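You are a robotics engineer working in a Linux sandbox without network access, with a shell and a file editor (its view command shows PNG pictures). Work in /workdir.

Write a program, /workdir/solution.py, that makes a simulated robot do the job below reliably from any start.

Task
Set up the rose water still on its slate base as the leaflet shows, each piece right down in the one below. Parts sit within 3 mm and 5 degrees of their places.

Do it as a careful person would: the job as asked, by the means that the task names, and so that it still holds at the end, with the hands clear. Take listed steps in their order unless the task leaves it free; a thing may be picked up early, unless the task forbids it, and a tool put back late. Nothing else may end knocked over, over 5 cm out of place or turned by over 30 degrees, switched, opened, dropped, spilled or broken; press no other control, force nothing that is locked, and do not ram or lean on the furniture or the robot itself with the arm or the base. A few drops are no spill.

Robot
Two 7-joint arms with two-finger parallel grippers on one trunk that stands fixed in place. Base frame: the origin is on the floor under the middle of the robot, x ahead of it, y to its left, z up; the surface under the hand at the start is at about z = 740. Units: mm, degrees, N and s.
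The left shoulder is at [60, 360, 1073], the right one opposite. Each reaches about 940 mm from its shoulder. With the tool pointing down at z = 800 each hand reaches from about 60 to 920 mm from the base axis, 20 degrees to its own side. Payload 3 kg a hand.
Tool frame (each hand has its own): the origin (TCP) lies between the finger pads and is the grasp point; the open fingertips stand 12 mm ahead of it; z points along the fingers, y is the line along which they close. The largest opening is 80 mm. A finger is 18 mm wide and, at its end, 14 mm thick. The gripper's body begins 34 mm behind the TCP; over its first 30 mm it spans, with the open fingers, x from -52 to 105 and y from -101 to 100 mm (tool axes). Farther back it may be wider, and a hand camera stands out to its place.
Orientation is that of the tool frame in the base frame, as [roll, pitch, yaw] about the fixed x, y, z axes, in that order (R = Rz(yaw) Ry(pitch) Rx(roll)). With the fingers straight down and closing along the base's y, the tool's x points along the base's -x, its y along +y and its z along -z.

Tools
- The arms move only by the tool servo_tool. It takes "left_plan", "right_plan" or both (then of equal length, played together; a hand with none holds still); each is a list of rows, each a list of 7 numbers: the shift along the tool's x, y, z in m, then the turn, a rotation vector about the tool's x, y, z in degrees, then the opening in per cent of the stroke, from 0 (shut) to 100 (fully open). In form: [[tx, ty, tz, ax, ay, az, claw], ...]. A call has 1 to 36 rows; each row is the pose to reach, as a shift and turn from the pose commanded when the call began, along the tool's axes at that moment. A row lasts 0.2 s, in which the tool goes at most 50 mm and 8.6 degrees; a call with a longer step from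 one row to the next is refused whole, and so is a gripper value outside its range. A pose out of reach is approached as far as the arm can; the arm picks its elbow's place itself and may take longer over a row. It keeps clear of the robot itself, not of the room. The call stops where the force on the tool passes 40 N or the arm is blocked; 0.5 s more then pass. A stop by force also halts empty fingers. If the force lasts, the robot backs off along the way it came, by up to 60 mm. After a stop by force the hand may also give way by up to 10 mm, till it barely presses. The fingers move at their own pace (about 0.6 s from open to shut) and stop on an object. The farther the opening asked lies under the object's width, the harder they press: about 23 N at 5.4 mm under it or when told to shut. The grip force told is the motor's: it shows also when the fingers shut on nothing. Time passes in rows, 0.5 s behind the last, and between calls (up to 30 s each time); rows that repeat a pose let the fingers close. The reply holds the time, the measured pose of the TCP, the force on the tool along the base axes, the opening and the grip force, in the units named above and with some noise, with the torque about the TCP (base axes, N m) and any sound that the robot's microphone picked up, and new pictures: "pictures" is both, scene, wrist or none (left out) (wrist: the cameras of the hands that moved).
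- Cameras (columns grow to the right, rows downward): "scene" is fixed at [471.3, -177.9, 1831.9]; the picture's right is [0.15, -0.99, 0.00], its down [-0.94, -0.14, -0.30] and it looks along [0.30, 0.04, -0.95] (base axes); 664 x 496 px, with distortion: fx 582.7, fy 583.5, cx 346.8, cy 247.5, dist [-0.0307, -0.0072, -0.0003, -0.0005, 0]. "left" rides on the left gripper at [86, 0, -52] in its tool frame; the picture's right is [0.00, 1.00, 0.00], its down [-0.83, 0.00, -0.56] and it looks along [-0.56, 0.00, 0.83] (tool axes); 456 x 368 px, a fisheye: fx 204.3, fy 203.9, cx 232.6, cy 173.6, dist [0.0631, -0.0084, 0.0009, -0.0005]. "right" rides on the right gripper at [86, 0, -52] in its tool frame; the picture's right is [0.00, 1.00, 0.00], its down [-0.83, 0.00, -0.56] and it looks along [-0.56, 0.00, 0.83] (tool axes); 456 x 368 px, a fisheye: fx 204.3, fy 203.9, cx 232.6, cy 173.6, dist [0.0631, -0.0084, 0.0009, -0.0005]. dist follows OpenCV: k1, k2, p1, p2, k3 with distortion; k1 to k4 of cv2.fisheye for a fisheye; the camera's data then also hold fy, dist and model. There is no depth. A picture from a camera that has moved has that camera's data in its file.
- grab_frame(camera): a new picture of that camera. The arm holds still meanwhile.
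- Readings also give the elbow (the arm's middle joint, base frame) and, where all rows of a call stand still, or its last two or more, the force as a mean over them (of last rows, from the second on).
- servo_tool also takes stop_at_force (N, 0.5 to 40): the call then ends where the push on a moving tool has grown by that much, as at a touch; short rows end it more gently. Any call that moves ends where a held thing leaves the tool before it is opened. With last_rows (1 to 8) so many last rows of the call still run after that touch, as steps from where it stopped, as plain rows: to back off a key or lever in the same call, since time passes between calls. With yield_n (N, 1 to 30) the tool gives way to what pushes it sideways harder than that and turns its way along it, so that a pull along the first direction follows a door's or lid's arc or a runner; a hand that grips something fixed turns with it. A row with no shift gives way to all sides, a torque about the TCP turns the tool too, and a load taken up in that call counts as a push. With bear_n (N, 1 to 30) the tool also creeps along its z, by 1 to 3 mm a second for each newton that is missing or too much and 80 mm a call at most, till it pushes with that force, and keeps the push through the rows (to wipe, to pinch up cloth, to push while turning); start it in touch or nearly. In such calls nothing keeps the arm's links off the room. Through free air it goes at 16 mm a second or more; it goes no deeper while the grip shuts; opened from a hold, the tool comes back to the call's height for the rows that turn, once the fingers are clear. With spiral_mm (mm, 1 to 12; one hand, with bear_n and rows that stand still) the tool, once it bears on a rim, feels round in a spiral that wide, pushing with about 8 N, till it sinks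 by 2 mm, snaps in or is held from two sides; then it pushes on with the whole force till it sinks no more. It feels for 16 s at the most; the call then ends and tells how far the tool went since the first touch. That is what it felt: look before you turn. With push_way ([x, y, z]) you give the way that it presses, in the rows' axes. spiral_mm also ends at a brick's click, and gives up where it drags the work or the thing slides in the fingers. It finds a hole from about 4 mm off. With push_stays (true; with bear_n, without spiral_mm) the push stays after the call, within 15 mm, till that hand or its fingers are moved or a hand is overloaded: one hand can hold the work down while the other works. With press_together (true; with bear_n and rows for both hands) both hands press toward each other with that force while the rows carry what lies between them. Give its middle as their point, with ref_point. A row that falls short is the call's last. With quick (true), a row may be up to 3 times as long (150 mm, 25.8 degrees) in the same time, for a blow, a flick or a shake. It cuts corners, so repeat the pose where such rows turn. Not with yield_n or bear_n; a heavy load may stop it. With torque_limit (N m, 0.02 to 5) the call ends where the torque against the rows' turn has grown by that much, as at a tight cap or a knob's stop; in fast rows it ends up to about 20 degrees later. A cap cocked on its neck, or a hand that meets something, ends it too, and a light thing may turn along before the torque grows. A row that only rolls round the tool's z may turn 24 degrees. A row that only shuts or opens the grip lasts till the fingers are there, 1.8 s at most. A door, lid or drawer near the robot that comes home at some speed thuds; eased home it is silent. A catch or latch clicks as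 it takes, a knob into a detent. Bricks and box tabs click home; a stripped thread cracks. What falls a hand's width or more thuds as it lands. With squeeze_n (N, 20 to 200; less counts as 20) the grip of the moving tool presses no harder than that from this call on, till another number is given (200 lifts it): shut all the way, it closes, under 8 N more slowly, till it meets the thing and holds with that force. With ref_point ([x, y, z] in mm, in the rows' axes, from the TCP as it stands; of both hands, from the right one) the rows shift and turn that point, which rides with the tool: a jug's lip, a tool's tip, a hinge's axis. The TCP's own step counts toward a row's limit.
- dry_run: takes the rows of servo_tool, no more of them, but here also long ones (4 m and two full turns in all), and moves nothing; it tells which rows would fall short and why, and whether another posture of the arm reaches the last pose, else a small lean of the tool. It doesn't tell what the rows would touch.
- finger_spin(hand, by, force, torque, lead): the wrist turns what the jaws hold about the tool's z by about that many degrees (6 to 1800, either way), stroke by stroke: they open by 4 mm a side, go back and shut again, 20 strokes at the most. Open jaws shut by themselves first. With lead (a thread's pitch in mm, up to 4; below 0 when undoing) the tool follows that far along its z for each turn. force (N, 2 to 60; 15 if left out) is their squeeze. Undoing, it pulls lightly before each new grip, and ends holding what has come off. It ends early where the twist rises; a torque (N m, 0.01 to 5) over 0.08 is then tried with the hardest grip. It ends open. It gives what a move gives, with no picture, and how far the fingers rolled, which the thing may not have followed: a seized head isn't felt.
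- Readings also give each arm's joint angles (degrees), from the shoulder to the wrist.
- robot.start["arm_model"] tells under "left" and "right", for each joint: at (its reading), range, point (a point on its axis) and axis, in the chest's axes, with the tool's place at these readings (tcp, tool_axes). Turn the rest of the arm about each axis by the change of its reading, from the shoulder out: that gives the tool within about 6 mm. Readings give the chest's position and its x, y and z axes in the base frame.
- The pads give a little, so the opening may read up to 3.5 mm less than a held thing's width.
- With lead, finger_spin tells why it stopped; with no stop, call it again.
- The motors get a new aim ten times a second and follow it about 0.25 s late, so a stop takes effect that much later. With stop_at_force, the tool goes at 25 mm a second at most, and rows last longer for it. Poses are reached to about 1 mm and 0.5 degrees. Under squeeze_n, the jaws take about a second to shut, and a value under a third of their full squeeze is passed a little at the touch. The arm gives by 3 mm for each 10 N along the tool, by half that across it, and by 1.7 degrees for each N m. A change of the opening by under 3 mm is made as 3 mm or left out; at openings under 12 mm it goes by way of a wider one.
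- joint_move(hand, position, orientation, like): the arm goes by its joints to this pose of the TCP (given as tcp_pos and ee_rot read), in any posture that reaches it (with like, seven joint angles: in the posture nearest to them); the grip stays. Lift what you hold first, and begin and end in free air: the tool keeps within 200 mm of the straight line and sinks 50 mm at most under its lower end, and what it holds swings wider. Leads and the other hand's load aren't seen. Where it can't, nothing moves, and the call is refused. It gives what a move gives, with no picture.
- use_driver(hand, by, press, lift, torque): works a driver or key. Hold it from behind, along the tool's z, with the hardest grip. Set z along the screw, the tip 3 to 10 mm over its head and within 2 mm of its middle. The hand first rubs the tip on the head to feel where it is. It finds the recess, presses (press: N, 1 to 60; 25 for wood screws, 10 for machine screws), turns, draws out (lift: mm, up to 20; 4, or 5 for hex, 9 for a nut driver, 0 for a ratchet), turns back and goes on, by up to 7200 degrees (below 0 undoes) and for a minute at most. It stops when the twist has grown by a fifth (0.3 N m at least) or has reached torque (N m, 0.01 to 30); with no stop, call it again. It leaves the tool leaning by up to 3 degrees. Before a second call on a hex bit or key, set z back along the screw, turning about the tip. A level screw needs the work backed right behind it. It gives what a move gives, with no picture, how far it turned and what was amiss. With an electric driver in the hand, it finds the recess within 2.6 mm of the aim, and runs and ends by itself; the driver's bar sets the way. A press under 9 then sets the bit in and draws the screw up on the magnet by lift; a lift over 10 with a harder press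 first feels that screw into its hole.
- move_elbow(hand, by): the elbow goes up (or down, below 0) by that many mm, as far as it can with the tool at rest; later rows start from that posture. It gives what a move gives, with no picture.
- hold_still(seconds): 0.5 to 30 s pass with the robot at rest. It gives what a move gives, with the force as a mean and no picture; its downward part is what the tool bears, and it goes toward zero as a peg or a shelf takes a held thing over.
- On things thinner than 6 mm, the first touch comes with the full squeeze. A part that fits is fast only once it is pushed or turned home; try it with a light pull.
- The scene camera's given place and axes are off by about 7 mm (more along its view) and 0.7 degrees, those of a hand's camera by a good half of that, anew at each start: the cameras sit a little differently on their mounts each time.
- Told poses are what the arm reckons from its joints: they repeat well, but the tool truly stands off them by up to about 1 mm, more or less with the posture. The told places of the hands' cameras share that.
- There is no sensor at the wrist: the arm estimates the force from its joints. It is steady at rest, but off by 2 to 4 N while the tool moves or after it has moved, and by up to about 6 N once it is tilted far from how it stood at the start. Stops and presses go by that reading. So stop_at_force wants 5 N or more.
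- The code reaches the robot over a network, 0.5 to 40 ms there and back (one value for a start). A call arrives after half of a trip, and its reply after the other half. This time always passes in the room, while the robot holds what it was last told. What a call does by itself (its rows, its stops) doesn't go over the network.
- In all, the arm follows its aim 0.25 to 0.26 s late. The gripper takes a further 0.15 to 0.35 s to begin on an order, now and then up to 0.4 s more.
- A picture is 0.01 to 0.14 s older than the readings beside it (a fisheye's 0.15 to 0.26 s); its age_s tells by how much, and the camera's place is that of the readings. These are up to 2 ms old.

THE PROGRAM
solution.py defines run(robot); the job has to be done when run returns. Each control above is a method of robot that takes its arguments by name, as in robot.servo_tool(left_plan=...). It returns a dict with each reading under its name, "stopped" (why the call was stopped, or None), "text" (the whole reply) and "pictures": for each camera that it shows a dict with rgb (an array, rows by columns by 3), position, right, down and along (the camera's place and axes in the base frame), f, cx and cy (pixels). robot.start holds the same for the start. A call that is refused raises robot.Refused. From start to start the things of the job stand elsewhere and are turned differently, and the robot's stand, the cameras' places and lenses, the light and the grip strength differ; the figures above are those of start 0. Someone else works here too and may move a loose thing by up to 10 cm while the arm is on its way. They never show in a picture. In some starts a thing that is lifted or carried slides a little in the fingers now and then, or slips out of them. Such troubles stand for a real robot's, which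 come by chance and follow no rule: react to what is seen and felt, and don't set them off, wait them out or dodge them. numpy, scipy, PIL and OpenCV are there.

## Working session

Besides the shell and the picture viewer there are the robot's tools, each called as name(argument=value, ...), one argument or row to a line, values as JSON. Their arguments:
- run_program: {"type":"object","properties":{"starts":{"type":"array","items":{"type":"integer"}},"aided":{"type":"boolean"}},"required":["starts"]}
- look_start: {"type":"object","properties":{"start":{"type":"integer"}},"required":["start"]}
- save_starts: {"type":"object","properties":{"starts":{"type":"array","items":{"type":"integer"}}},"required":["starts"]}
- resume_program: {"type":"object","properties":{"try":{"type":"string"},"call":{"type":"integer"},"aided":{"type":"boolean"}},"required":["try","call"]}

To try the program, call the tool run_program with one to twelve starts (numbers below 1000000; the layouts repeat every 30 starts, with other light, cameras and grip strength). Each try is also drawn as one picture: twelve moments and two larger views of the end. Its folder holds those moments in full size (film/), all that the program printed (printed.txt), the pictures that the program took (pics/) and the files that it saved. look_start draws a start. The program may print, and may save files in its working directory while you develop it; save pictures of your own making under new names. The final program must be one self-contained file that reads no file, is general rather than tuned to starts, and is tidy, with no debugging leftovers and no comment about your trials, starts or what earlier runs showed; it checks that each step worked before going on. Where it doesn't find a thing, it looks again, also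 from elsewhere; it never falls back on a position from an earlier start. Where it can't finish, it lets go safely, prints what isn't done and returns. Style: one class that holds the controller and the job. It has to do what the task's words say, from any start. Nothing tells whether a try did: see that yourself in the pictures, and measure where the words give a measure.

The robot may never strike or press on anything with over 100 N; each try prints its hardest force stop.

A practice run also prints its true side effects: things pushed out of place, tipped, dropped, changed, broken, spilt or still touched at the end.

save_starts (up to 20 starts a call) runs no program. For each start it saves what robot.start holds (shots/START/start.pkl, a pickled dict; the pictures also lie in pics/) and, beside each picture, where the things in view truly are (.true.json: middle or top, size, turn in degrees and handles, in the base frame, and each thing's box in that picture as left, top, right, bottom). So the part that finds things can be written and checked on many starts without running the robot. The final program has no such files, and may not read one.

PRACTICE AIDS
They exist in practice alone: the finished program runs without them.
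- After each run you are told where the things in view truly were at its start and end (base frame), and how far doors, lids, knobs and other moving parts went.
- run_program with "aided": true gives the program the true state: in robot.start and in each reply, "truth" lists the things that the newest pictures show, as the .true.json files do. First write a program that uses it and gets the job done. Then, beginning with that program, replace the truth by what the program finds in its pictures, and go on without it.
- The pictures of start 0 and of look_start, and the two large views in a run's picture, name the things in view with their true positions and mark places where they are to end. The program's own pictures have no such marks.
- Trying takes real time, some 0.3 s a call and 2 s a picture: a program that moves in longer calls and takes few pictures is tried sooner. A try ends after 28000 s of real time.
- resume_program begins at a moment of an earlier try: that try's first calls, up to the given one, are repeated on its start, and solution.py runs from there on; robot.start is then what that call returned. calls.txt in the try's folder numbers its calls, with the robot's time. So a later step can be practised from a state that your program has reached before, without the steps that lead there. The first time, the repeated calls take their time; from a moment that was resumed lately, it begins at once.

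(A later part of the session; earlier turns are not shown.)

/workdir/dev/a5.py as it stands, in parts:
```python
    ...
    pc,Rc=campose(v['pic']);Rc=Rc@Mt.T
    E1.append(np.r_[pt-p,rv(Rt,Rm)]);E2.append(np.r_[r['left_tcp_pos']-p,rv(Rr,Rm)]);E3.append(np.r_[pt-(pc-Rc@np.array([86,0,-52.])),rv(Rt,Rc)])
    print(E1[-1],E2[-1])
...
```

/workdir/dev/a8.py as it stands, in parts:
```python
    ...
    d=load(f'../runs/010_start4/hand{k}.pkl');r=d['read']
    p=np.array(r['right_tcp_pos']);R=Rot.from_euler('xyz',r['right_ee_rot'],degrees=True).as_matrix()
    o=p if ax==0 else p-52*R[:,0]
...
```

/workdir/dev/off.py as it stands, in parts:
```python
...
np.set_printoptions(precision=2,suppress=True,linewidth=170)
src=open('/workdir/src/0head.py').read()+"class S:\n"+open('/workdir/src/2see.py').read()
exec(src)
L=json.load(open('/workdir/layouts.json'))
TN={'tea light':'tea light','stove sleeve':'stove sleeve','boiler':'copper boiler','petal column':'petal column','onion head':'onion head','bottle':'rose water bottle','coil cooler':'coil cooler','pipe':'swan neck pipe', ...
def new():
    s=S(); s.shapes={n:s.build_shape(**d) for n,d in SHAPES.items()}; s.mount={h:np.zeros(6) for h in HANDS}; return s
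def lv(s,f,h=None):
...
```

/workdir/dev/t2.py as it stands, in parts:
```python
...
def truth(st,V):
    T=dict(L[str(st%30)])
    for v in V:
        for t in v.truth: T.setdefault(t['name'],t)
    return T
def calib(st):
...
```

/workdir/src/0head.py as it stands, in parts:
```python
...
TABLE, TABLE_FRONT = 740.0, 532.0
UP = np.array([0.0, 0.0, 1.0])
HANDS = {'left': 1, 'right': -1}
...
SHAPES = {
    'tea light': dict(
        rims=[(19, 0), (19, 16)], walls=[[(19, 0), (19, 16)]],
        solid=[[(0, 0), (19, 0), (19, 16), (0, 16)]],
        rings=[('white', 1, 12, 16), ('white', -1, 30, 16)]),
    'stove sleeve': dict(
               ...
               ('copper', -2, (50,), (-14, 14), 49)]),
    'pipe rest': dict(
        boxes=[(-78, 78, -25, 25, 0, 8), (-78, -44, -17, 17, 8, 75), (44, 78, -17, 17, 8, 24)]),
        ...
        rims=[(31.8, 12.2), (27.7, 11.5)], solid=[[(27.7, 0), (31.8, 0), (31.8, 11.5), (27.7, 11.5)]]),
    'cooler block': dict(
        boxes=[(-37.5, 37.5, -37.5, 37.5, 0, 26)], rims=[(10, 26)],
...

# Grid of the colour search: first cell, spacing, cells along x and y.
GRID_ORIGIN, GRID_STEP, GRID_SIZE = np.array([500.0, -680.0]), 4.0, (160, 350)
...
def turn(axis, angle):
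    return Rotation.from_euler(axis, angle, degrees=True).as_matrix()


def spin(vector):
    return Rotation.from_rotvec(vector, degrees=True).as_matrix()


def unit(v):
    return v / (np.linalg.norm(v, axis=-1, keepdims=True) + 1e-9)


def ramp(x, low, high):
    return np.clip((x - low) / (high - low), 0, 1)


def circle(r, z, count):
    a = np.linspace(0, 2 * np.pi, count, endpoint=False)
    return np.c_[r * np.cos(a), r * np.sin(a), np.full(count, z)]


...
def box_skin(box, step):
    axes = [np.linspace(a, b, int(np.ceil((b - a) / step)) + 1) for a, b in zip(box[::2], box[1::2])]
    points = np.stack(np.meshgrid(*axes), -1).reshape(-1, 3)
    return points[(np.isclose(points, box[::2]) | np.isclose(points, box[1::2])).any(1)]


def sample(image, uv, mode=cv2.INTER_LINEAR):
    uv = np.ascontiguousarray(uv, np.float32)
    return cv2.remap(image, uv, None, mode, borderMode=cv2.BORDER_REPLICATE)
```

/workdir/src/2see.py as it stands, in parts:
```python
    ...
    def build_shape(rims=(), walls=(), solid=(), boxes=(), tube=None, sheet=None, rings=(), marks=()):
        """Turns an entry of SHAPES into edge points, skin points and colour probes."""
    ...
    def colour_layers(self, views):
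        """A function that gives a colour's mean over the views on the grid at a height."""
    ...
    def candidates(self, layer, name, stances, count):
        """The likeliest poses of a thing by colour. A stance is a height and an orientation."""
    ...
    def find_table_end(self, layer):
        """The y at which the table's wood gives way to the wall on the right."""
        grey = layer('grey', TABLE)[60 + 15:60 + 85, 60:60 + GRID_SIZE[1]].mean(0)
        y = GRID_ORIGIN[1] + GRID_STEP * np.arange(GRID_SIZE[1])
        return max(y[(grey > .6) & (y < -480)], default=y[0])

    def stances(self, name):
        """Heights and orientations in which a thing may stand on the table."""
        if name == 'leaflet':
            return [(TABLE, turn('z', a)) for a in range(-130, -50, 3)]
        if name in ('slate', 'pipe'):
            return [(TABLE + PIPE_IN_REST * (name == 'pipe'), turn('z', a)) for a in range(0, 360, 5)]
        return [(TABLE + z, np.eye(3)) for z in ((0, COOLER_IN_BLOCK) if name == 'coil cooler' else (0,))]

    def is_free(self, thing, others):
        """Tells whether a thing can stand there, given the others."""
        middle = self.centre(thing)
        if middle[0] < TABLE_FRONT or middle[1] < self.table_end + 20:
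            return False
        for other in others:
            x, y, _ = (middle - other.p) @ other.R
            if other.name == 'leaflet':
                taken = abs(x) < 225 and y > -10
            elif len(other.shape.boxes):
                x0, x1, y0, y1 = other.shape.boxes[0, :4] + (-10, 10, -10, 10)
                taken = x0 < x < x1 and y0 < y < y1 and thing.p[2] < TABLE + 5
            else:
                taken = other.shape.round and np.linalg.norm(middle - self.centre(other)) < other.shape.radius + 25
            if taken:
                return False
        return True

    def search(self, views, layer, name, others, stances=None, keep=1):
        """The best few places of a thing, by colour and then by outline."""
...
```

```bash
cd /workdir/dev; cat > t7.py <<'EOF'
from t2 import *
for st,n in((2,'pipe'),(11,'bottle'),(10,'bottle'),(1,'bottle')):
    s,V,C,out=calib(st);T=truth(st,V);V=V+C;layer=s.colour_layers(V);s.table_end=s.find_table_end(layer);known=[out[0][0]]
    for m in ['leaflet','boiler','coil cooler','onion head','rose','petal column','stove sleeve','tea light']: known+=s.search(V,layer,m,known)
    print(st,T[TN[n]]['centre'],[(c.p.round().tolist(),round(c.colour,2),round(c.match,2)) for c in s.search(V,layer,n,known,keep=5)])
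    if n=='pipe': print([(c.p.round().tolist(),round(c.colour,2),s.is_free(c,known)) for c in s.candidates(layer,n,s.stances(n),8)])
EOF
python3 t7.py | sed 's/np.float32//g;s/np.float64//g'
```

```text
2 [768.0, -192.0, 802.0] [([768.0, -194.0, 752.0], (0.53), (0.58)), ([911.0, 546.0, 752.0], (0.4), (0.34)), ([932.0, -171.0, 752.0], (0.41), (0.28)), ([958.0, -42.0, 752.0], (0.37), (0.3)), ([898.0, -286.0, 752.0], (0.35), (0.26))]
[([652.0, 644.0, 752.0], (0.58), False), ([772.0, -192.0, 752.0], (0.53), True), ([920.0, -176.0, 752.0], (0.41), True), ([924.0, 544.0, 752.0], (0.4), True), ([1040.0, -80.0, 752.0], (0.39), False), ([948.0, -44.0, 752.0], (0.37), True), ([892.0, -276.0, 752.0], (0.35), True), ([684.0, 344.0, 752.0], (0.35), False)]
11 [625.0, 14.0, 782.0] [([742.0, 698.0, 740.0], (0.77), (0.41)), ([624.0, 13.0, 740.0], (0.64), (0.49)), ([1100.0, 205.0, 740.0], (0.7), (0.3)), ([931.0, 699.0, 740.0], (0.59), (0.34)), ([1037.0, -664.0, 740.0], (0.73), (0.25))]
10 [828.0, -102.0, 782.0] [([831.0, -103.0, 740.0], (0.74), (0.53)), ([752.0, 702.0, 740.0], (0.78), (0.41)), ([1102.0, 209.0, 740.0], (0.77), (0.31)), ([1071.0, 675.0, 740.0], (0.61), (0.31)), ([955.0, 704.0, 740.0], (0.55), (0.32))]
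1 [914.0, -143.0, 782.0] [([917.0, -143.0, 740.0], (0.72), (0.61)), ([746.0, 703.0, 740.0], (0.8), (0.44)), ([1101.0, 205.0, 740.0], (0.69), (0.33)), ([1099.0, 703.0, 740.0], (0.57), (0.32)), ([948.0, 441.0, 740.0], (0.52), (0.22))]
```

```bash
cd /workdir/src; python3 - <<'EOF'
import pickle,glob
for n in('tea','sleeve','boiler','petal','onion','bottle'):
    d=pickle.load(open(f'../runs/006_start9/{n}_grip.pkl','rb'))['read'];print(n,d['left_tcp_pos'],d['left_finger_gap'],d['right_tcp_pos'],d['right_finger_gap'])
s=open('0head.py').read()
s=s.replace('''# Grid of the colour''','''# The leaflet's order. For each part: the piece that it goes into, the height of its foot over that
# piece's foot and how deep it goes in; then the height and the width at which it is gripped.
PARTS = {name: Record(seat=seat, rise=rise, depth=depth, grip=grip, width=width)
         for name, seat, rise, depth, grip, width in [
             ('tea light', 'small ring', 0, 5, 18.5, 38),
             ('stove sleeve', 'small ring', 0, 5, 33, 58),
             ('boiler', 'stove sleeve', 39, 6, 86, 59),
             ('petal column', 'boiler', 82, 10, 50, 59),
             ('onion head', 'petal column', 46, 10, 60, 17),
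             ('bottle', 'large ring', 0, 12, 56, 54),
             ('coil cooler', 'bottle', 71, 14, 87, 54),
             ('pipe', 'coil cooler', 93, 12, 74, 8)]}
RINGS = {'small ring': (-55.3, 0, 16), 'large ring': (65.2, 0, 16)}
PIPE_SLOPE = np.array([.908, 0, -.418])

# The hand behind the fingers, as boxes in the tool frame.
HAND_BOXES = [(-22, 22, -102, 102, -55, -34), (-32, 32, -102, 102, -105, -55), (-53, -30, -17, 17, -80, -34),
              (72, 106, -15, 15, -78, -40), (30, 72, -6, 6, -90, -56), (-46, 46, -88, 46, -150, -100),
              (-45, 45, -45, 45, -250, -150)]
UPPER_ARM, FOREARM, WRIST_OFFSET, HAND_LENGTH = 326.6, 392.8, 88.0, 207.0

# Grid of the obstacles' height map: first cell, spacing, cells along x and y.
MAP_ORIGIN, MAP_STEP, MAP_SIZE = np.array([450.0, -850.0]), 2.0, (380, 850)

# Grid of the colour''')
s=s.replace('''def unit(v)''','''def tool_axes(yaw, lean=0.0):
    """Fingers down and leaning toward the yaw; the camera is on the side away from it."""
    return turn('z', yaw) @ turn('y', -lean) @ np.diag([-1.0, 1.0, -1.0])


def angle_between(a, b):
    return np.degrees(Rotation.from_matrix(a.T @ b).magnitude())


def unit(v)''')
open('0head.py','w').write(s)
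s=open('2see.py').read()
s=s.replace("""            return False
        for other in others:
            x, y, _""","""            return False
        if thing.name in PARTS and (middle[0] > 1010 or middle[1] > 620):
            return False
        for other in others:
            x, y, _""")
open('2see.py','w').write(s)
EOF
cat > 3plan.py <<'EOF'
    # ---------------------------------------------------------------- planning

    def posture(self, hand, p, R):
        """The arm with its elbow up, for rows of tool poses: its joints' places and its leeway."""
        shoulder, z = self.shoulder[hand], R[..., 2]
        flange = p - HAND_LENGTH * z
        out = unit((flange - shoulder) * (1, 1, 0))
        left = np.cross(UP, out)
        back = unit(np.cross(left, z))
        wrist = flange + WRIST_OFFSET * back
        length = np.linalg.norm(wrist - shoulder, axis=-1)
        bend = np.arccos(np.clip((FOREARM ** 2 + length ** 2 - UPPER_ARM ** 2) / (2 * FOREARM * length), -1, 1))
        dip = np.arcsin((shoulder[2] - wrist[..., 2]) / length) + bend
        forearm = np.cos(dip)[..., None] * out - np.sin(dip)[..., None] * UP
        pitch = np.degrees(np.arctan2(-z[..., 2], (z * out).sum(-1)) - dip) - 12
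        roll = np.degrees(np.arctan2(-(R[..., 0] * left).sum(-1), (R[..., 0] * back).sum(-1)))
        middle = -45 * HANDS[hand]
        roll = (roll - middle + 180) % 360 - 180
        sideways = np.abs(np.degrees(np.arcsin((z * left).sum(-1))))
        spare = UPPER_ARM + FOREARM - length
        return Record(wrist=wrist, left=left, forearm=forearm, spare=spare, sideways=sideways,
                      yaw=roll + middle + np.degrees(np.arctan2(out[..., 1], out[..., 0])),
                      fine=(spare > 4) & (pitch > -22) & (np.abs(roll) < 154 - sideways)
                      & (sideways < 17 + .35 * np.maximum(pitch - 20, 0)))

    def body_points(self, hand, p, R, gap, load=None):
        """Points on the underside of hand, load, wrist and forearm for rows of tool poses."""
        fingers = [box_skin((-10, 10, *sorted((s * gap / 2, s * (gap / 2 + thick))), z0, z1), 7)
                   for s in (-1, 1) for thick, z0, z1 in ((15, -8, 12), (27, -34, -14))]
        local = np.vstack([self.hand_skin] + fingers + ([] if load is None else [load]))
        arm = self.posture(hand, p, R)
        balls = [arm.wrist + side * arm.left - back * arm.forearm
                 for side, back in ((0, 0), (40, 0), (80, 0), (70, 70), (50, 140), (10, 200), (0, 270))]
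        return np.concatenate([p[:, None] + local @ R.transpose(0, 2, 1)]
                              + [ball[:, None] + self.ball_skin for ball in balls], 1)

    def height_map(self, things):
        heights = np.full(MAP_SIZE, TABLE, np.float32)
        for thing in things:
            points = thing.shape.skin @ thing.R.T + thing.p
            np.maximum.at(heights, self.map_cells(points), points[:, 2])
        heights[:, :max(0, int((self.table_end - 10 - MAP_ORIGIN[1]) / MAP_STEP))] = 2000
        return heights

    @staticmethod
    def map_cells(points):
        return tuple(np.clip(np.int32((points[..., k] - MAP_ORIGIN[k]) / MAP_STEP + .5), 0, MAP_SIZE[k] - 1)
                     for k in (0, 1))

    @staticmethod
    def grown(heights, margin):
        size = 2 * int(margin / MAP_STEP) + 1
        heights = cv2.dilate(heights, cv2.getStructuringElement(cv2.MORPH_ELLIPSE, (size, size)))
        return heights + np.where(heights > TABLE + 30, margin, 1)

    def grasps(self, name):
        """Tool poses in the part's frame that hold it, each with a cost for its lean."""
        point = np.array([-2.0 * (name == 'pipe'), 0, PARTS[name].grip])
        if name == 'pipe':
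            axes = [spin(roll * PIPE_SLOPE) @ tool_axes(yaw, lean) for yaw in (0, 180)
                    for lean in range(-32, 33, 8) for roll in range(-30, 31, 6)]
        else:
            axes = [tool_axes(0, lean) for lean in (0, 6, -6, 12, -12, 18, -18, 24, -24, 30, -30, 36, -36, -42)]
        grasps = []
        for R in axes:
            p = point + UP * max(0, 12 * abs(R[2, 2]) + 9 * abs(R[2, 0]) - 12)
            skin = (self.shapes[name].skin - p) @ R
            if not any(((skin > np.array(box[::2]) - 1) & (skin < np.array(box[1::2]) + 1)).all(1).any()
                       for box in HAND_BOXES):
                grasps.append(Record(p=p, R=R, cost=(np.degrees(np.arccos(min(1, -R[2, 2]))) / 14) ** 2))
        return grasps

    def holds(self, hand, part, grasps, maps):
        """Tool poses that hold the part where it is, by grasp and by turn about its axis, with costs."""
        turns = [part.R @ turn('z', a) for a in (range(0, 360, 12) if part.shape.round else (0,))]
        p = np.array([[part.p + t @ g.p for t in turns] for g in grasps])
        R = np.array([[t @ g.R for t in turns] for g in grasps])
        low, high = self.posture(hand, p, R), self.posture(hand, p + 60 * UP, R)
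        cost = 3 * ramp(np.minimum(low.spare, high.spare), 25, 0) ** 2 + (low.sideways / 14) ** 2
        cost += .3 * ramp(np.abs(low.yaw + 45 * HANDS[hand]), 60, 160)
        fine = low.fine & high.fine
        cost[~fine] = np.inf
        if fine.any():
            points = self.body_points(hand, p[fine], R[fine], PARTS[part.name].width + FINGER_PLAY)
            cells = self.map_cells(points)
            for heights, penalty in maps:
                cost[fine] += np.where((points[..., 2] < heights[cells]).any(1), penalty, 0)
        return p, R, cost, low.yaw

    def obstacle_maps(self, part, things):
        """Height maps with growing margins around all but what the part stands in, each with a penalty."""
        others = [t for t in things if t.name != part.name]
        below = [t for t in others if t.name in ('slate', 'pipe rest', 'cooler block') + tuple(RINGS) + tuple(PARTS)
                 and np.linalg.norm((t.p - part.p)[:2]) < (75 if part.name == 'pipe' else 10)]
        heights = self.height_map([t for t in others if not any(t is b for b in below)])
        return [(self.grown(heights, margin), penalty)
                for margin, penalty in ((4, np.inf), (8, 5), (14, 2), (22, .7))]

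    def plan_transfer(self, part, target, things, hands=tuple(HANDS), check_route=True):
        """The cheapest way for one hand to take the part and put it at the target, or None."""
        grasps, options = self.part_grasps[part.name], []
        maps = [self.obstacle_maps(t, things) for t in (part, target)]
        for hand in hands:
            (p0, R0, cost0, yaw0), (p1, R1, cost1, yaw1) = (
                self.holds(hand, t, grasps, m) for t, m in zip((part, target), maps))
            for k, grasp in enumerate(grasps):
                swing = np.abs(yaw0[k][:, None] - yaw1[k])
                cost = grasp.cost * (1 + ramp(swing, 60, 150)) + cost0[k][:, None] + cost1[k] + swing / 200
                i, j = np.unravel_index(cost.argmin(), cost.shape)
                if np.isfinite(cost[i, j]):
                    options.append(Record(hand=hand, cost=cost[i, j], take=(p0[k, i], R0[k, i]),
                                          put=(p1[k, j], R1[k, j])))
        others = [t for t in things if t.name != part.name]
        for option in sorted(options, key=lambda o: o.cost)[:12]:
            load = self.load_points(part, option.take)
            if not check_route or self.route(option.hand, option.take, option.put, others,
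                                             PARTS[part.name].width, load):
                return option
        return None

    @staticmethod
    def load_points(part, tool):
        return (part.shape.skin[::7] @ part.R.T + part.p - tool[0]) @ tool[1]

    def blend(self, hand, start, goal):
        """Poses from start to goal, turning the way round that the wrist can go."""
        (p0, R0), (p1, R1) = start, goal
        swing = self.posture(hand, p1, R1).yaw - self.posture(hand, p0, R0).yaw
        swing += np.degrees(Rotation.from_matrix(R1 @ (turn('z', swing) @ R0).T).as_rotvec()[2])
        rest = Rotation.from_matrix((turn('z', swing) @ R0).T @ R1).as_rotvec(degrees=True)
        count = int(max(np.linalg.norm((p1 - p0)[:2]) / 14, (abs(swing) + np.linalg.norm(rest)) / 4)) + 1
        return [(p0 + t * (p1 - p0), turn('z', t * swing) @ R0 @ spin(t * rest))
                for t in np.linspace(0, 1, count + 1)]

    def route(self, hand, start, goal, things, gap, load=None, descend=True):
        """Poses that lead up from start, over all obstacles and down to goal, or None."""
        floor = TABLE + (EMPTY_HEIGHT if load is None else CARRY_HEIGHT)
        heights = np.maximum(self.grown(self.height_map(things), 18), floor)

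        def drawn_in(pose, radius):
            p, R = pose
            way = (p - self.shoulder[hand]) * (1, 1, 0)
            if load is None:
                R = tool_axes(self.posture(hand, p, R).yaw)
            return p - unit(way) * max(0, np.linalg.norm(way) - radius), R

        for radius in (None, 740, 680, 620):
            stops = [start] + ([drawn_in(start, radius), drawn_in(goal, radius)] if radius else []) + [goal]
            poses = [pose for a, b in zip(stops, stops[1:]) for pose in self.blend(hand, a, b)]
            p, R = (np.array(v) for v in zip(*poses))
            for _ in range(2):
                points = self.body_points(hand, p, R, gap, load)
                need = p[:, 2] + (heights[self.map_cells(points)] - points[..., 2]).max(1)
                need[[0, -1]] = np.maximum(need[[0, -1]], (start[0][2], goal[0][2]))
                need = ndimage.maximum_filter1d(need, 5)
                p[:, 2] = np.minimum(np.maximum.accumulate(need), np.maximum.accumulate(need[::-1])[::-1])
            moved = np.linalg.norm((p - start[0])[:, :2], axis=1) > 20
            moved |= np.array([angle_between(r, start[1]) > 10 for r in R])
            moved[-1] = True
            if p[:, 2].max() < 1250 and self.posture(hand, p, R).fine[moved].all():
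                return list(zip(p, R)) + [goal] * descend
        return None

    def seat_pose(self, name, things):
        """The part as it is to sit in the piece below it."""
        seat = things[PARTS[name].seat]
        if name != 'pipe':
            return self.thing(name, seat.p + seat.R[:, 2] * PARTS[name].rise)
        high, low = (things[n].p + things[n].R[:, 2] * self.shapes[n].height for n in ('onion head', 'coil cooler'))
        way = low - high
        return self.thing(name, (*(high + low)[:2] / 2, low[2] - PARTS[name].depth),
                          turn('z', np.degrees(np.arctan2(way[1], way[0]))))

    def built_up_to(self, name, things):
        """The things as they will stand when it is this part's turn."""
        things = dict(things)
        for earlier in list(PARTS)[:list(PARTS).index(name)]:
            things[earlier] = self.seat_pose(earlier, things)
        return things

EOF
sed -i 's/^PIPE_SLOPE = .*/&\nFINGER_PLAY, EMPTY_HEIGHT, CARRY_HEIGHT = 14.0, 130.0, 45.0/' 0head.py
cat > 1init.py <<'EOF'
class Setback(Exception):
    """A step did not go as planned; the table has to be looked at again."""


class StillBuilder:
    def __init__(self, robot):
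        self.robot, self.reading = robot, robot.start
        self.shapes = {name: self.build_shape(**spec) for name, spec in SHAPES.items()}
        self.part_grasps = {name: self.grasps(name) for name in PARTS}
        self.hand_skin = np.vstack([box_skin(box, 11 if box[5] > -60 else 18) for box in HAND_BOXES])
        self.ball_skin = np.vstack([circle(58 * np.sin(a), -58 * np.cos(a), int(20 * np.sin(a)) + 1)
                                    for a in np.linspace(0, np.pi / 2, 6)])
        chest = np.array(self.reading['chest position'])
        self.shoulder = {hand: chest + self.reading['arm_model'][hand]['point'][0] for hand in HANDS}
        self.mount = {hand: np.zeros(6) for hand in HANDS}
        self.opening = {hand: 80.0 for hand in HANDS}
        self.table_end = -575.0
        self.things, self.seated, self.held = {}, set(), None

EOF
cd ../dev; python3 - <<'EOF'
s=open('off.py').read()
s=s.replace('''src=open('/workdir/src/0head.py').read()+"class S:\\n"+open('/workdir/src/2see.py').read()''','''src=''.join(open(f).read() for f in sorted(glob.glob('/workdir/src/[0-8]*.py')))''')
s=s.replace("s=S(); s.shapes={n:s.build_shape(**d) for n,d in SHAPES.items()}; s.mount={h:np.zeros(6) for h in HANDS}; return s","return StillBuilder(Record(start=pickle.load(open('/workdir/shots/0/start.pkl','rb'))))")
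s+='''
def world(s,k):
    T=L[str(k)];W={}
    for n,tn in TN.items():
        t=T.get(tn)
        if t is None: continue
        R=turn('z',t['yaw']);p=np.array([*t['centre'][:2],t['foot_top_z'][0]],float)
        if n=='leaflet': p-=96*R[:,1]
        if n=='rose': p[2]=740
        W[n]=s.thing(n,p,np.eye(3) if s.shapes[n].round else R)
    for n,o in RINGS.items(): W[n]=s.thing(n,W['slate'].p+W['slate'].R@o)
    W['pipe rest']=s.thing('pipe rest',W['pipe'].p-[0,0,12],W['pipe'].R)
    sh=T['plate block']['centre'][1]-400 if 'plate block' in T else T['name plate']['centre'][1]-400 if 'name plate' in T else 200
    W.setdefault('glass dome',s.thing('glass dome',[800,455+sh,740]));W.setdefault('rose',s.thing('rose',[650,505+sh,740]))
    s.table_end=max(-680,-775+sh)
    return W
def lean(R): return np.degrees(np.arccos(min(1,-R[2,2])))*(1 if R[2,0]<0 else -1)
'''
open('off.py','w').write(s)
EOF
cat > p1.py <<'EOF'
from off import *
s=new();print({n:[round(lean(g.R)) for g in G] if n!='pipe' else len(G) for n,G in s.part_grasps.items()})
for k in range(30):
    W=world(s,k);o=[];t0=time.time()
    for n in PARTS:
        B=s.built_up_to(n,W);pl=s.plan_transfer(W[n],s.seat_pose(n,B),list(B.values()))
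        o.append(n[:3]+(' ------- ' if pl is None else ' %s%3d %4.1f'%(pl.hand[0],round(lean(pl.take[1])),pl.cost)))
    print('%2d'%k,'leaf' if 'leaflet' in W else '    ','|'.join(o),'%.0fs'%(time.time()-t0))
EOF
python3 p1.py
```

```text
tea [666.8, 21.2, 753.6] 36.4 [450.3, -200.4, 999.8] 79.9
sleeve [623.4, 129.7, 785.8] 58.3 [499.6, -400.4, 1050.7] 79.9
boiler [641.3, 380.6, 826.3] 58.3 [450.5, -200.8, 1000.8] 79.9
petal [629.9, 209.2, 793.9] 0.0 [449.1, -199.4, 999.0] 79.9
onion [732.7, 246.9, 798.4] 16.2 [450.4, -200.1, 1000.0] 79.9
bottle [575.2, -36.0, 822.9] 0.0 [449.9, -200.3, 999.7] 79.9
{'tea light': [0, 6, -6, 12, -12, 18, -18, 24, -24, 30, -30, 36, -36, -42], 'stove sleeve': [0, 6, -6, 12, -12, 18, -18, 24, -24, 30, -30, 36, -36, -42], 'boiler': [0, 6, -6, 12, -12, 18, -18, 24, -24, 30, -30, 36, -36, -42], 'petal column': [0, 6, -6, 12, -12, 18, -18, 24, -24, 30, -30, 36, -36, -42], 'onion head': [0, 6, -6, 12, -12, 18, -18, 24, -24, 30, -30, 36, -36, -42], 'bottle': [0, 6, -6, 12, -12, 18, -18, 24, -24, 30, -30, 36, -36, -42], 'coil cooler': [0, 6, -6, 12, -12, 18, -18, 24, -24, 30, -30, 36, -36, -42], 'pipe': 154}
 0      tea ------- |sto ------- |boi ------- |pet ------- |oni ------- |bot r  6  0.2|coi r  6  0.3|pip r 25  7.9 1s
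 1      tea l-12  4.8|sto l  0  0.1|boi l  0  0.0|pet l  0  0.0|oni l  0  0.0|bot r 30  8.5|coi r  0  0.0|pip r  5  0.3 1s
 2      tea l  0  2.7|sto l  0  0.0|boi l  0  0.0|pet l  0  0.0|oni l 18  2.7|bot r  6  0.9|coi r 12  1.0|pip r 19  1.9 1s
 3 leaf tea l  0  0.0|sto l  0  0.0|boi l  0  0.0|pet l-18  5.1|oni l  6  0.3|bot r  6  0.3|coi ------- |pip r 19  1.9 1s
 4      tea l-18  4.6|sto l  0  2.8|boi l  0  0.0|pet l-24  3.6|oni l  0  0.0|bot r  6  1.2|coi l  0  0.2|pip r 14  2.0 1s
 5      tea l  0  0.0|sto l  0  0.0|boi l  0  0.0|pet l  0  0.0|oni l  0  0.0|bot ------- |coi ------- |pip l 18  4.4 1s
 6      tea r-18  2.7|sto r  0  0.0|boi l  6  0.2|pet l 12  1.1|oni l  6  0.6|bot r  6  0.3|coi r  6  0.4|pip r  0  0.0 1s
 7 leaf tea l -6  1.0|sto l  0  0.0|boi l  0  0.0|pet l-24  5.4|oni l  0  0.0|bot r  6  0.7|coi l  6  0.2|pip r 19  2.3 1s
 8      tea l  0  0.4|sto l  0  0.2|boi l  0  0.0|pet ------- |oni l  6  0.4|bot r  6  0.6|coi r  0  0.0|pip r  5  0.7 1s
 9      tea l  0  0.7|sto l -6  0.5|boi l  0  0.0|pet l  0  0.0|oni l  6  0.2|bot r  0  0.7|coi r  6  1.0|pip r 14  1.1 1s
10      tea l 12  1.0|sto l 12  1.8|boi l 12  0.8|pet l 12  0.9|oni l 18  1.8|bot r 12  2.7|coi r  0  0.0|pip r 14  3.5 1s
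11      tea ------- |sto ------- |boi l 30  6.5|pet l 30  6.5|oni l 36  7.2|bot l  0  0.0|coi r  6  0.5|pip r 27  8.5 1s
12      tea l  6  1.0|sto l  0  0.0|boi l  0  0.0|pet l  0  0.0|oni l  0  0.0|bot r  6  0.3|coi r  6  0.5|pip l 22  3.1 1s
13      tea l  0  0.7|sto l  0  0.0|boi l  0  0.0|pet ------- |oni l  0  0.0|bot r 18  2.0|coi l  6  0.3|pip r 28  4.8 1s
14 leaf tea l  0  0.7|sto l  0  0.0|boi l  0  0.0|pet l 12  1.0|oni l 24  3.3|bot r  6  0.3|coi r  0  0.0|pip r 14  1.1 1s
15      tea r  0  3.0|sto r  0  0.1|boi l 12  1.1|pet l 12  1.6|oni l 30  5.3|bot l  6  0.4|coi r 18  2.7|pip r 13  3.1 1s
16      tea l -6  2.8|sto r  6  0.2|boi l  6  0.6|pet r  6  0.4|oni l 18  2.0|bot r  6  0.3|coi r  0  0.0|pip r  5  0.5 1s
17      tea r  6  0.9|sto r  6  0.2|boi l  6  0.6|pet l 12  2.3|oni l 18  1.7|bot r  6  1.0|coi r  0  0.0|pip r  5  0.3 1s
18      tea r  0  0.2|sto l  6  0.3|boi l  6  0.2|pet l 24  4.0|oni l 12  0.8|bot r  6  0.3|coi r  0  0.0|pip r  0  0.1 1s
19 leaf tea l-18  5.7|sto l 18  2.6|boi l 18  2.0|pet l 18  2.2|oni l 24  3.1|bot l  6  0.2|coi l  6  0.2|pip l-14  3.2 1s
20      tea r  0  0.8|sto r  6  0.2|boi l  0  0.1|pet l  6  0.2|oni l  6  0.2|bot l  6  0.4|coi r 30 11.6|pip r-11  3.1 1s
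21 leaf tea l  0  0.1|sto l  0  0.0|boi l  0  0.0|pet l-12  1.6|oni l 12  0.8|bot r 12  0.9|coi r 12  0.9|pip r 23  3.1 1s
22      tea l 18 10.7|sto l 18  3.3|boi l 18  1.9|pet l 18  2.2|oni l 24  3.0|bot r  6  2.9|coi r  6  0.4|pip r 17  3.9 1s
23      tea r 12  3.6|sto l 12  0.8|boi r  0  0.0|pet l 12  2.2|oni l 24  3.8|bot r-12  2.7|coi r  0  0.0|pip r  0  0.0 1s
24      tea l -6  7.0|sto l  6  0.6|boi l  6  0.3|pet l 12  0.7|oni l 30  6.1|bot r  6  0.2|coi r  0  0.0|pip r 10  0.8 1s
25      tea l  6  0.2|sto l  0  0.0|boi l  0  0.0|pet l  0  0.0|oni l  0  0.0|bot r  6  0.5|coi r  0  0.0|pip r  0  0.0 1s
26      tea r  0  3.3|sto r  6  0.2|boi l 18  1.7|pet l 18  1.7|oni l 18  2.2|bot l  6  0.2|coi r 18  4.4|pip r-11  2.9 1s
27      tea l -6  1.0|sto l  0  0.0|boi l  0  0.0|pet l  0  0.0|oni l 24  3.1|bot ------- |coi l  0  0.3|pip r-16  5.5 1s
28      tea l  6  1.0|sto r  0  0.0|boi r  0  0.0|pet l  6  0.9|oni l  6  0.7|bot r  0  0.7|coi r 12  2.0|pip r  5  0.4 1s
29      tea r 12  1.8|sto l -6  0.4|boi l  0  0.0|pet l  0  0.0|oni l  0  0.1|bot r  6  0.2|coi r  0  0.1|pip r 11  0.9 1s
```

```bash
cd /workdir/src; cat >> 3plan.py <<'EOF'
    def free_spots(self, part, things):
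        """Places on the table where the part could stand for a while, the roomiest near it first."""
        heights = self.height_map([t for t in things if t.name != part.name])
        room = cv2.distanceTransform(np.uint8(heights <= TABLE), cv2.DIST_L2, 5) * MAP_STEP - part.shape.radius
        spots = np.array([(x, y, TABLE) for x in range(580, 841, 20) for y in range(-440, 521, 20)])
        room = room[self.map_cells(spots)]
        cost = np.linalg.norm(spots - part.p, axis=1) / 300 + 2 * ramp(room, 90, 20)
        chosen = []
        for k in np.argsort(cost):
            if room[k] > 22 and all(np.linalg.norm(spots[k] - other) > 65 for other in chosen):
                chosen.append(spots[k])
        return chosen

    def plan_relay(self, part, later):
        """A transfer to a free spot from which the part can go to its seat when things stand as later."""
        now, target, best = list(self.things.values()), self.seat_pose(part.name, later), None
        later = list(later.values())
        for spot in self.free_spots(part, now + later)[:24]:
            stand = self.thing(part.name, spot)
            second = self.plan_transfer(stand, target, later)
            first = second and self.plan_transfer(part, stand, now)
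            if first:
                first.target = stand
                first.cost += second.cost + np.linalg.norm(spot - part.p) / 200 + RELAY_COST
                best = first if best is None or first.cost < best.cost else best
        return best

    def plan_part(self, name):
        """The next transfer for a part: to its seat, or to a better place to take it from."""
        part, later = self.things[name], self.built_up_to(name, self.things)
        direct = self.plan_transfer(part, self.seat_pose(name, later), list(later.values()))
        if name == 'pipe' or (direct and direct.cost < 2 * RELAY_COST):
            return direct
        return min(filter(None, (direct, self.plan_relay(part, later))), key=lambda o: o.cost, default=None)

    def effort(self, things):
        """How awkward the whole job is with the things standing so."""
        total = 0
        for name in PARTS:
            later = self.built_up_to(name, things)
            target, others = self.seat_pose(name, later), list(later.values())
            cost = getattr(self.plan_transfer(things[name], target, others, False), 'cost', 100)
            if cost > 2 * RELAY_COST and name != 'pipe':
                cost = min(cost, 2 * RELAY_COST + getattr(self.plan_transfer(target, target, others, False),
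                                                          'cost', 100))
            total += cost
        return total

    def with_slate(self, p, R):
        things = dict(self.things, slate=self.thing('slate', p, R))
        things.update({name: self.thing(name, p + R @ offset) for name, offset in RINGS.items()})
        return things

    def plan_slate_shift(self):
        """A small shift of the slate by its large ring, if the job is out of easy reach without one."""
        slate, ring = self.things['slate'], self.things['large ring']
        limit = self.effort(self.things) - 2 * RELAY_COST
        if limit < 20:
            return None
        others = [t for t in self.things.values() if t.name != 'slate' and t.name not in RINGS]
        heights, best = self.grown(self.height_map(others), 8), None
        for way in range(120, 241, 20):
            for angle in (0, -18, 18):
                for length in (40, 25):
                    shift = turn('z', way)[:, 0] * length
                    sweep = np.vstack([slate.p + t * shift + slate.shape.skin[::3] @ (turn('z', t * angle) @ slate.R).T
                                       for t in (.3, .6, 1)])
                    if (heights[self.map_cells(sweep)] < TABLE + 5).all():
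                        things = self.with_slate(slate.p + shift, turn('z', angle) @ slate.R)
                        plan = self.plan_slide(ring, things['large ring'], angle, others)
                        cost = plan.cost + self.effort(things) + abs(angle) / 6 if plan else np.inf
                        if cost < limit:
                            best, limit = plan, cost
                            best.target = things['slate']
                        break
        return best

    def plan_slide(self, ring, target, angle, others):
        """A hold on the ring that can follow it over the table to the target."""
        grasps, options = self.part_grasps[ring.name], []
        ends = ring, self.thing(ring.name, target.p, turn('z', angle) @ ring.R)
        maps = self.obstacle_maps(ring, others)
        for hand in HANDS:
            (p0, R0, cost0, yaw0), (p1, R1, cost1, yaw1) = (self.holds(hand, t, grasps, maps) for t in ends)
            cost = cost0 + cost1 + np.array([[g.cost] for g in grasps]) + np.where(abs(yaw1 - yaw0) > 90, np.inf, 0)
            k = np.unravel_index(cost.argmin(), cost.shape)
            options.append(Record(hand=hand, cost=cost[k], take=(p0[k], R0[k]), put=(p1[k], R1[k])))
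        return min(options, key=lambda o: o.cost)

EOF
python3 - <<'EOF'
s=open('0head.py').read()
a=s.index("# The leaflet's order.");b=s.index("RINGS = ")
s=s[:a]+'''# The leaflet's order. For each part: the piece that it goes into, the height of its foot over that
# piece's foot, and how deep it goes in.
PARTS = {name: Record(seat=seat, rise=rise, depth=depth) for name, seat, rise, depth in [
    ('tea light', 'small ring', 0, 5), ('stove sleeve', 'small ring', 0, 5), ('boiler', 'stove sleeve', 39, 6),
    ('petal column', 'boiler', 82, 10), ('onion head', 'petal column', 46, 10), ('bottle', 'large ring', 0, 12),
    ('coil cooler', 'bottle', 71, 14), ('pipe', 'coil cooler', 93, 12)]}

# Height and width at which a thing is gripped.
GRIPS = {name: Record(height=height, width=width) for name, height, width in [
    ('tea light', 18.5, 38), ('stove sleeve', 33, 58), ('boiler', 86, 59), ('petal column', 50, 59),
    ('onion head', 60, 17), ('bottle', 56, 54), ('coil cooler', 87, 54), ('pipe', 74, 8), ('large ring', 14.5, 63)]}
'''+s[b:]
s=s.replace("CARRY_HEIGHT = 14.0, 130.0, 45.0","CARRY_HEIGHT = 14.0, 130.0, 45.0\nRELAY_COST = 4.0")
open('0head.py','w').write(s)
s=open('3plan.py').read()
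s=s.replace("PARTS[name].grip","GRIPS[name].height").replace("PARTS[part.name].width","GRIPS[part.name].width").replace("things, hands=tuple(HANDS), check_route","things, check_route").replace("for hand in hands:","for hand in HANDS:").replace("Record(hand=hand, cost=cost[i, j], take=(p0[k, i], R0[k, i]),\n                                          put","Record(hand=hand, cost=cost[i, j], target=None,\n                                          take=(p0[k, i], R0[k, i]), put")
open('3plan.py','w').write(s)
EOF
sed -i 's/self.grasps(name) for name in PARTS/self.grasps(name) for name in GRIPS/' 1init.py
cd ../dev; cat > p2.py <<'EOF'
from off import *
s=new()
for k in (map(int,sys.argv[1:]) if len(sys.argv)>1 else range(30)):
    s.things=W=world(s,k);o=[];t0=time.time();e=s.effort(W)
    pl=s.plan_slate_shift()
    if pl:
        o.append('SLATE %s %s %d'%(pl.hand[0],(pl.target.p-W['slate'].p)[:2].round(),round(angle_between(pl.target.R,W['slate'].R))));s.things=W=s.with_slate(pl.target.p,pl.target.R)
    for n in PARTS:
        pl=s.plan_part(n)
        if pl and pl.target: o.append('RELAY %s %s%d %s %.1f'%(n[:3],pl.hand[0],round(lean(pl.take[1])),pl.target.p[:2],pl.cost));W[n]=pl.target
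    show=bool(o)
    for n in PARTS:
        pl=s.plan_part(n);show|=pl is None
        o.append(n[:3]+(' -------' if pl is None else ' %s%d %.1f'%(pl.hand[0],round(lean(pl.take[1])),pl.cost)+('R' if pl.target else '')))
        W[n]=s.seat_pose(n,W)
    if show or e>25: print('%2d %.0f'%(k,e),'|'.join(o),'%.0fs'%(time.time()-t0))
EOF
python3 p2.py
```

```text
 0 508 SLATE r [-40.   0.] 18|RELAY oni l6 [580. 280.] 10.7|tea r30 7.2|sto r-30 11.1|boi r24 4.5|pet r24 6.6|oni r30 5.2|bot r6 0.2|coi r0 0.0|pip r17 3.9 27s
 3 16 RELAY coi l30 [580.  20.] 10.7|tea l0 0.0|sto l0 0.7|boi l0 0.0|pet l-12 3.8|oni l6 0.3|bot r6 0.3|coi l0 0.0|pip r19 1.9 8s
 5 114 SLATE l [-38. -14.] 0|tea l0 0.1|sto l0 0.0|boi l0 0.0|pet l0 0.0|oni l0 0.0|bot l-6 3.5|coi r-24 5.6|pip r-13 3.8 27s
 8 10 RELAY pet l36 [840. 200.] 13.4|tea l0 0.7|sto l0 0.2|boi l0 0.0|pet l6 0.2|oni l6 0.4|bot r6 0.6|coi r0 0.0|pip r5 0.7 10s
11 151 SLATE l [-40.   0.] 0|tea l-24 5.8|sto l24 6.3|boi l18 2.6|pet l18 3.5|oni l24 3.3|bot r0 0.0|coi r0 0.0|pip r17 3.8 15s
13 16 RELAY pet l-42 [840. 320.] 17.1|tea l0 0.7|sto l0 0.0|boi l0 0.0|pet l0 0.0|oni l0 0.0|bot r18 2.0|coi l6 0.3|pip r28 4.8 9s
22 28 SLATE l [-38.  14.] 0|tea l6 3.5|sto l6 1.5|boi l6 0.4|pet l12 0.8|oni l12 0.8|bot r6 2.9|coi r6 0.4|pip r10 1.8 22s
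27 18 RELAY bot r-12 [580. -20.] 8.7|tea l-6 1.0|sto l0 0.0|boi l0 0.0|pet l0 0.0|oni l24 3.1|bot l6 0.3|coi l0 0.3|pip r-16 5.5 9s
```

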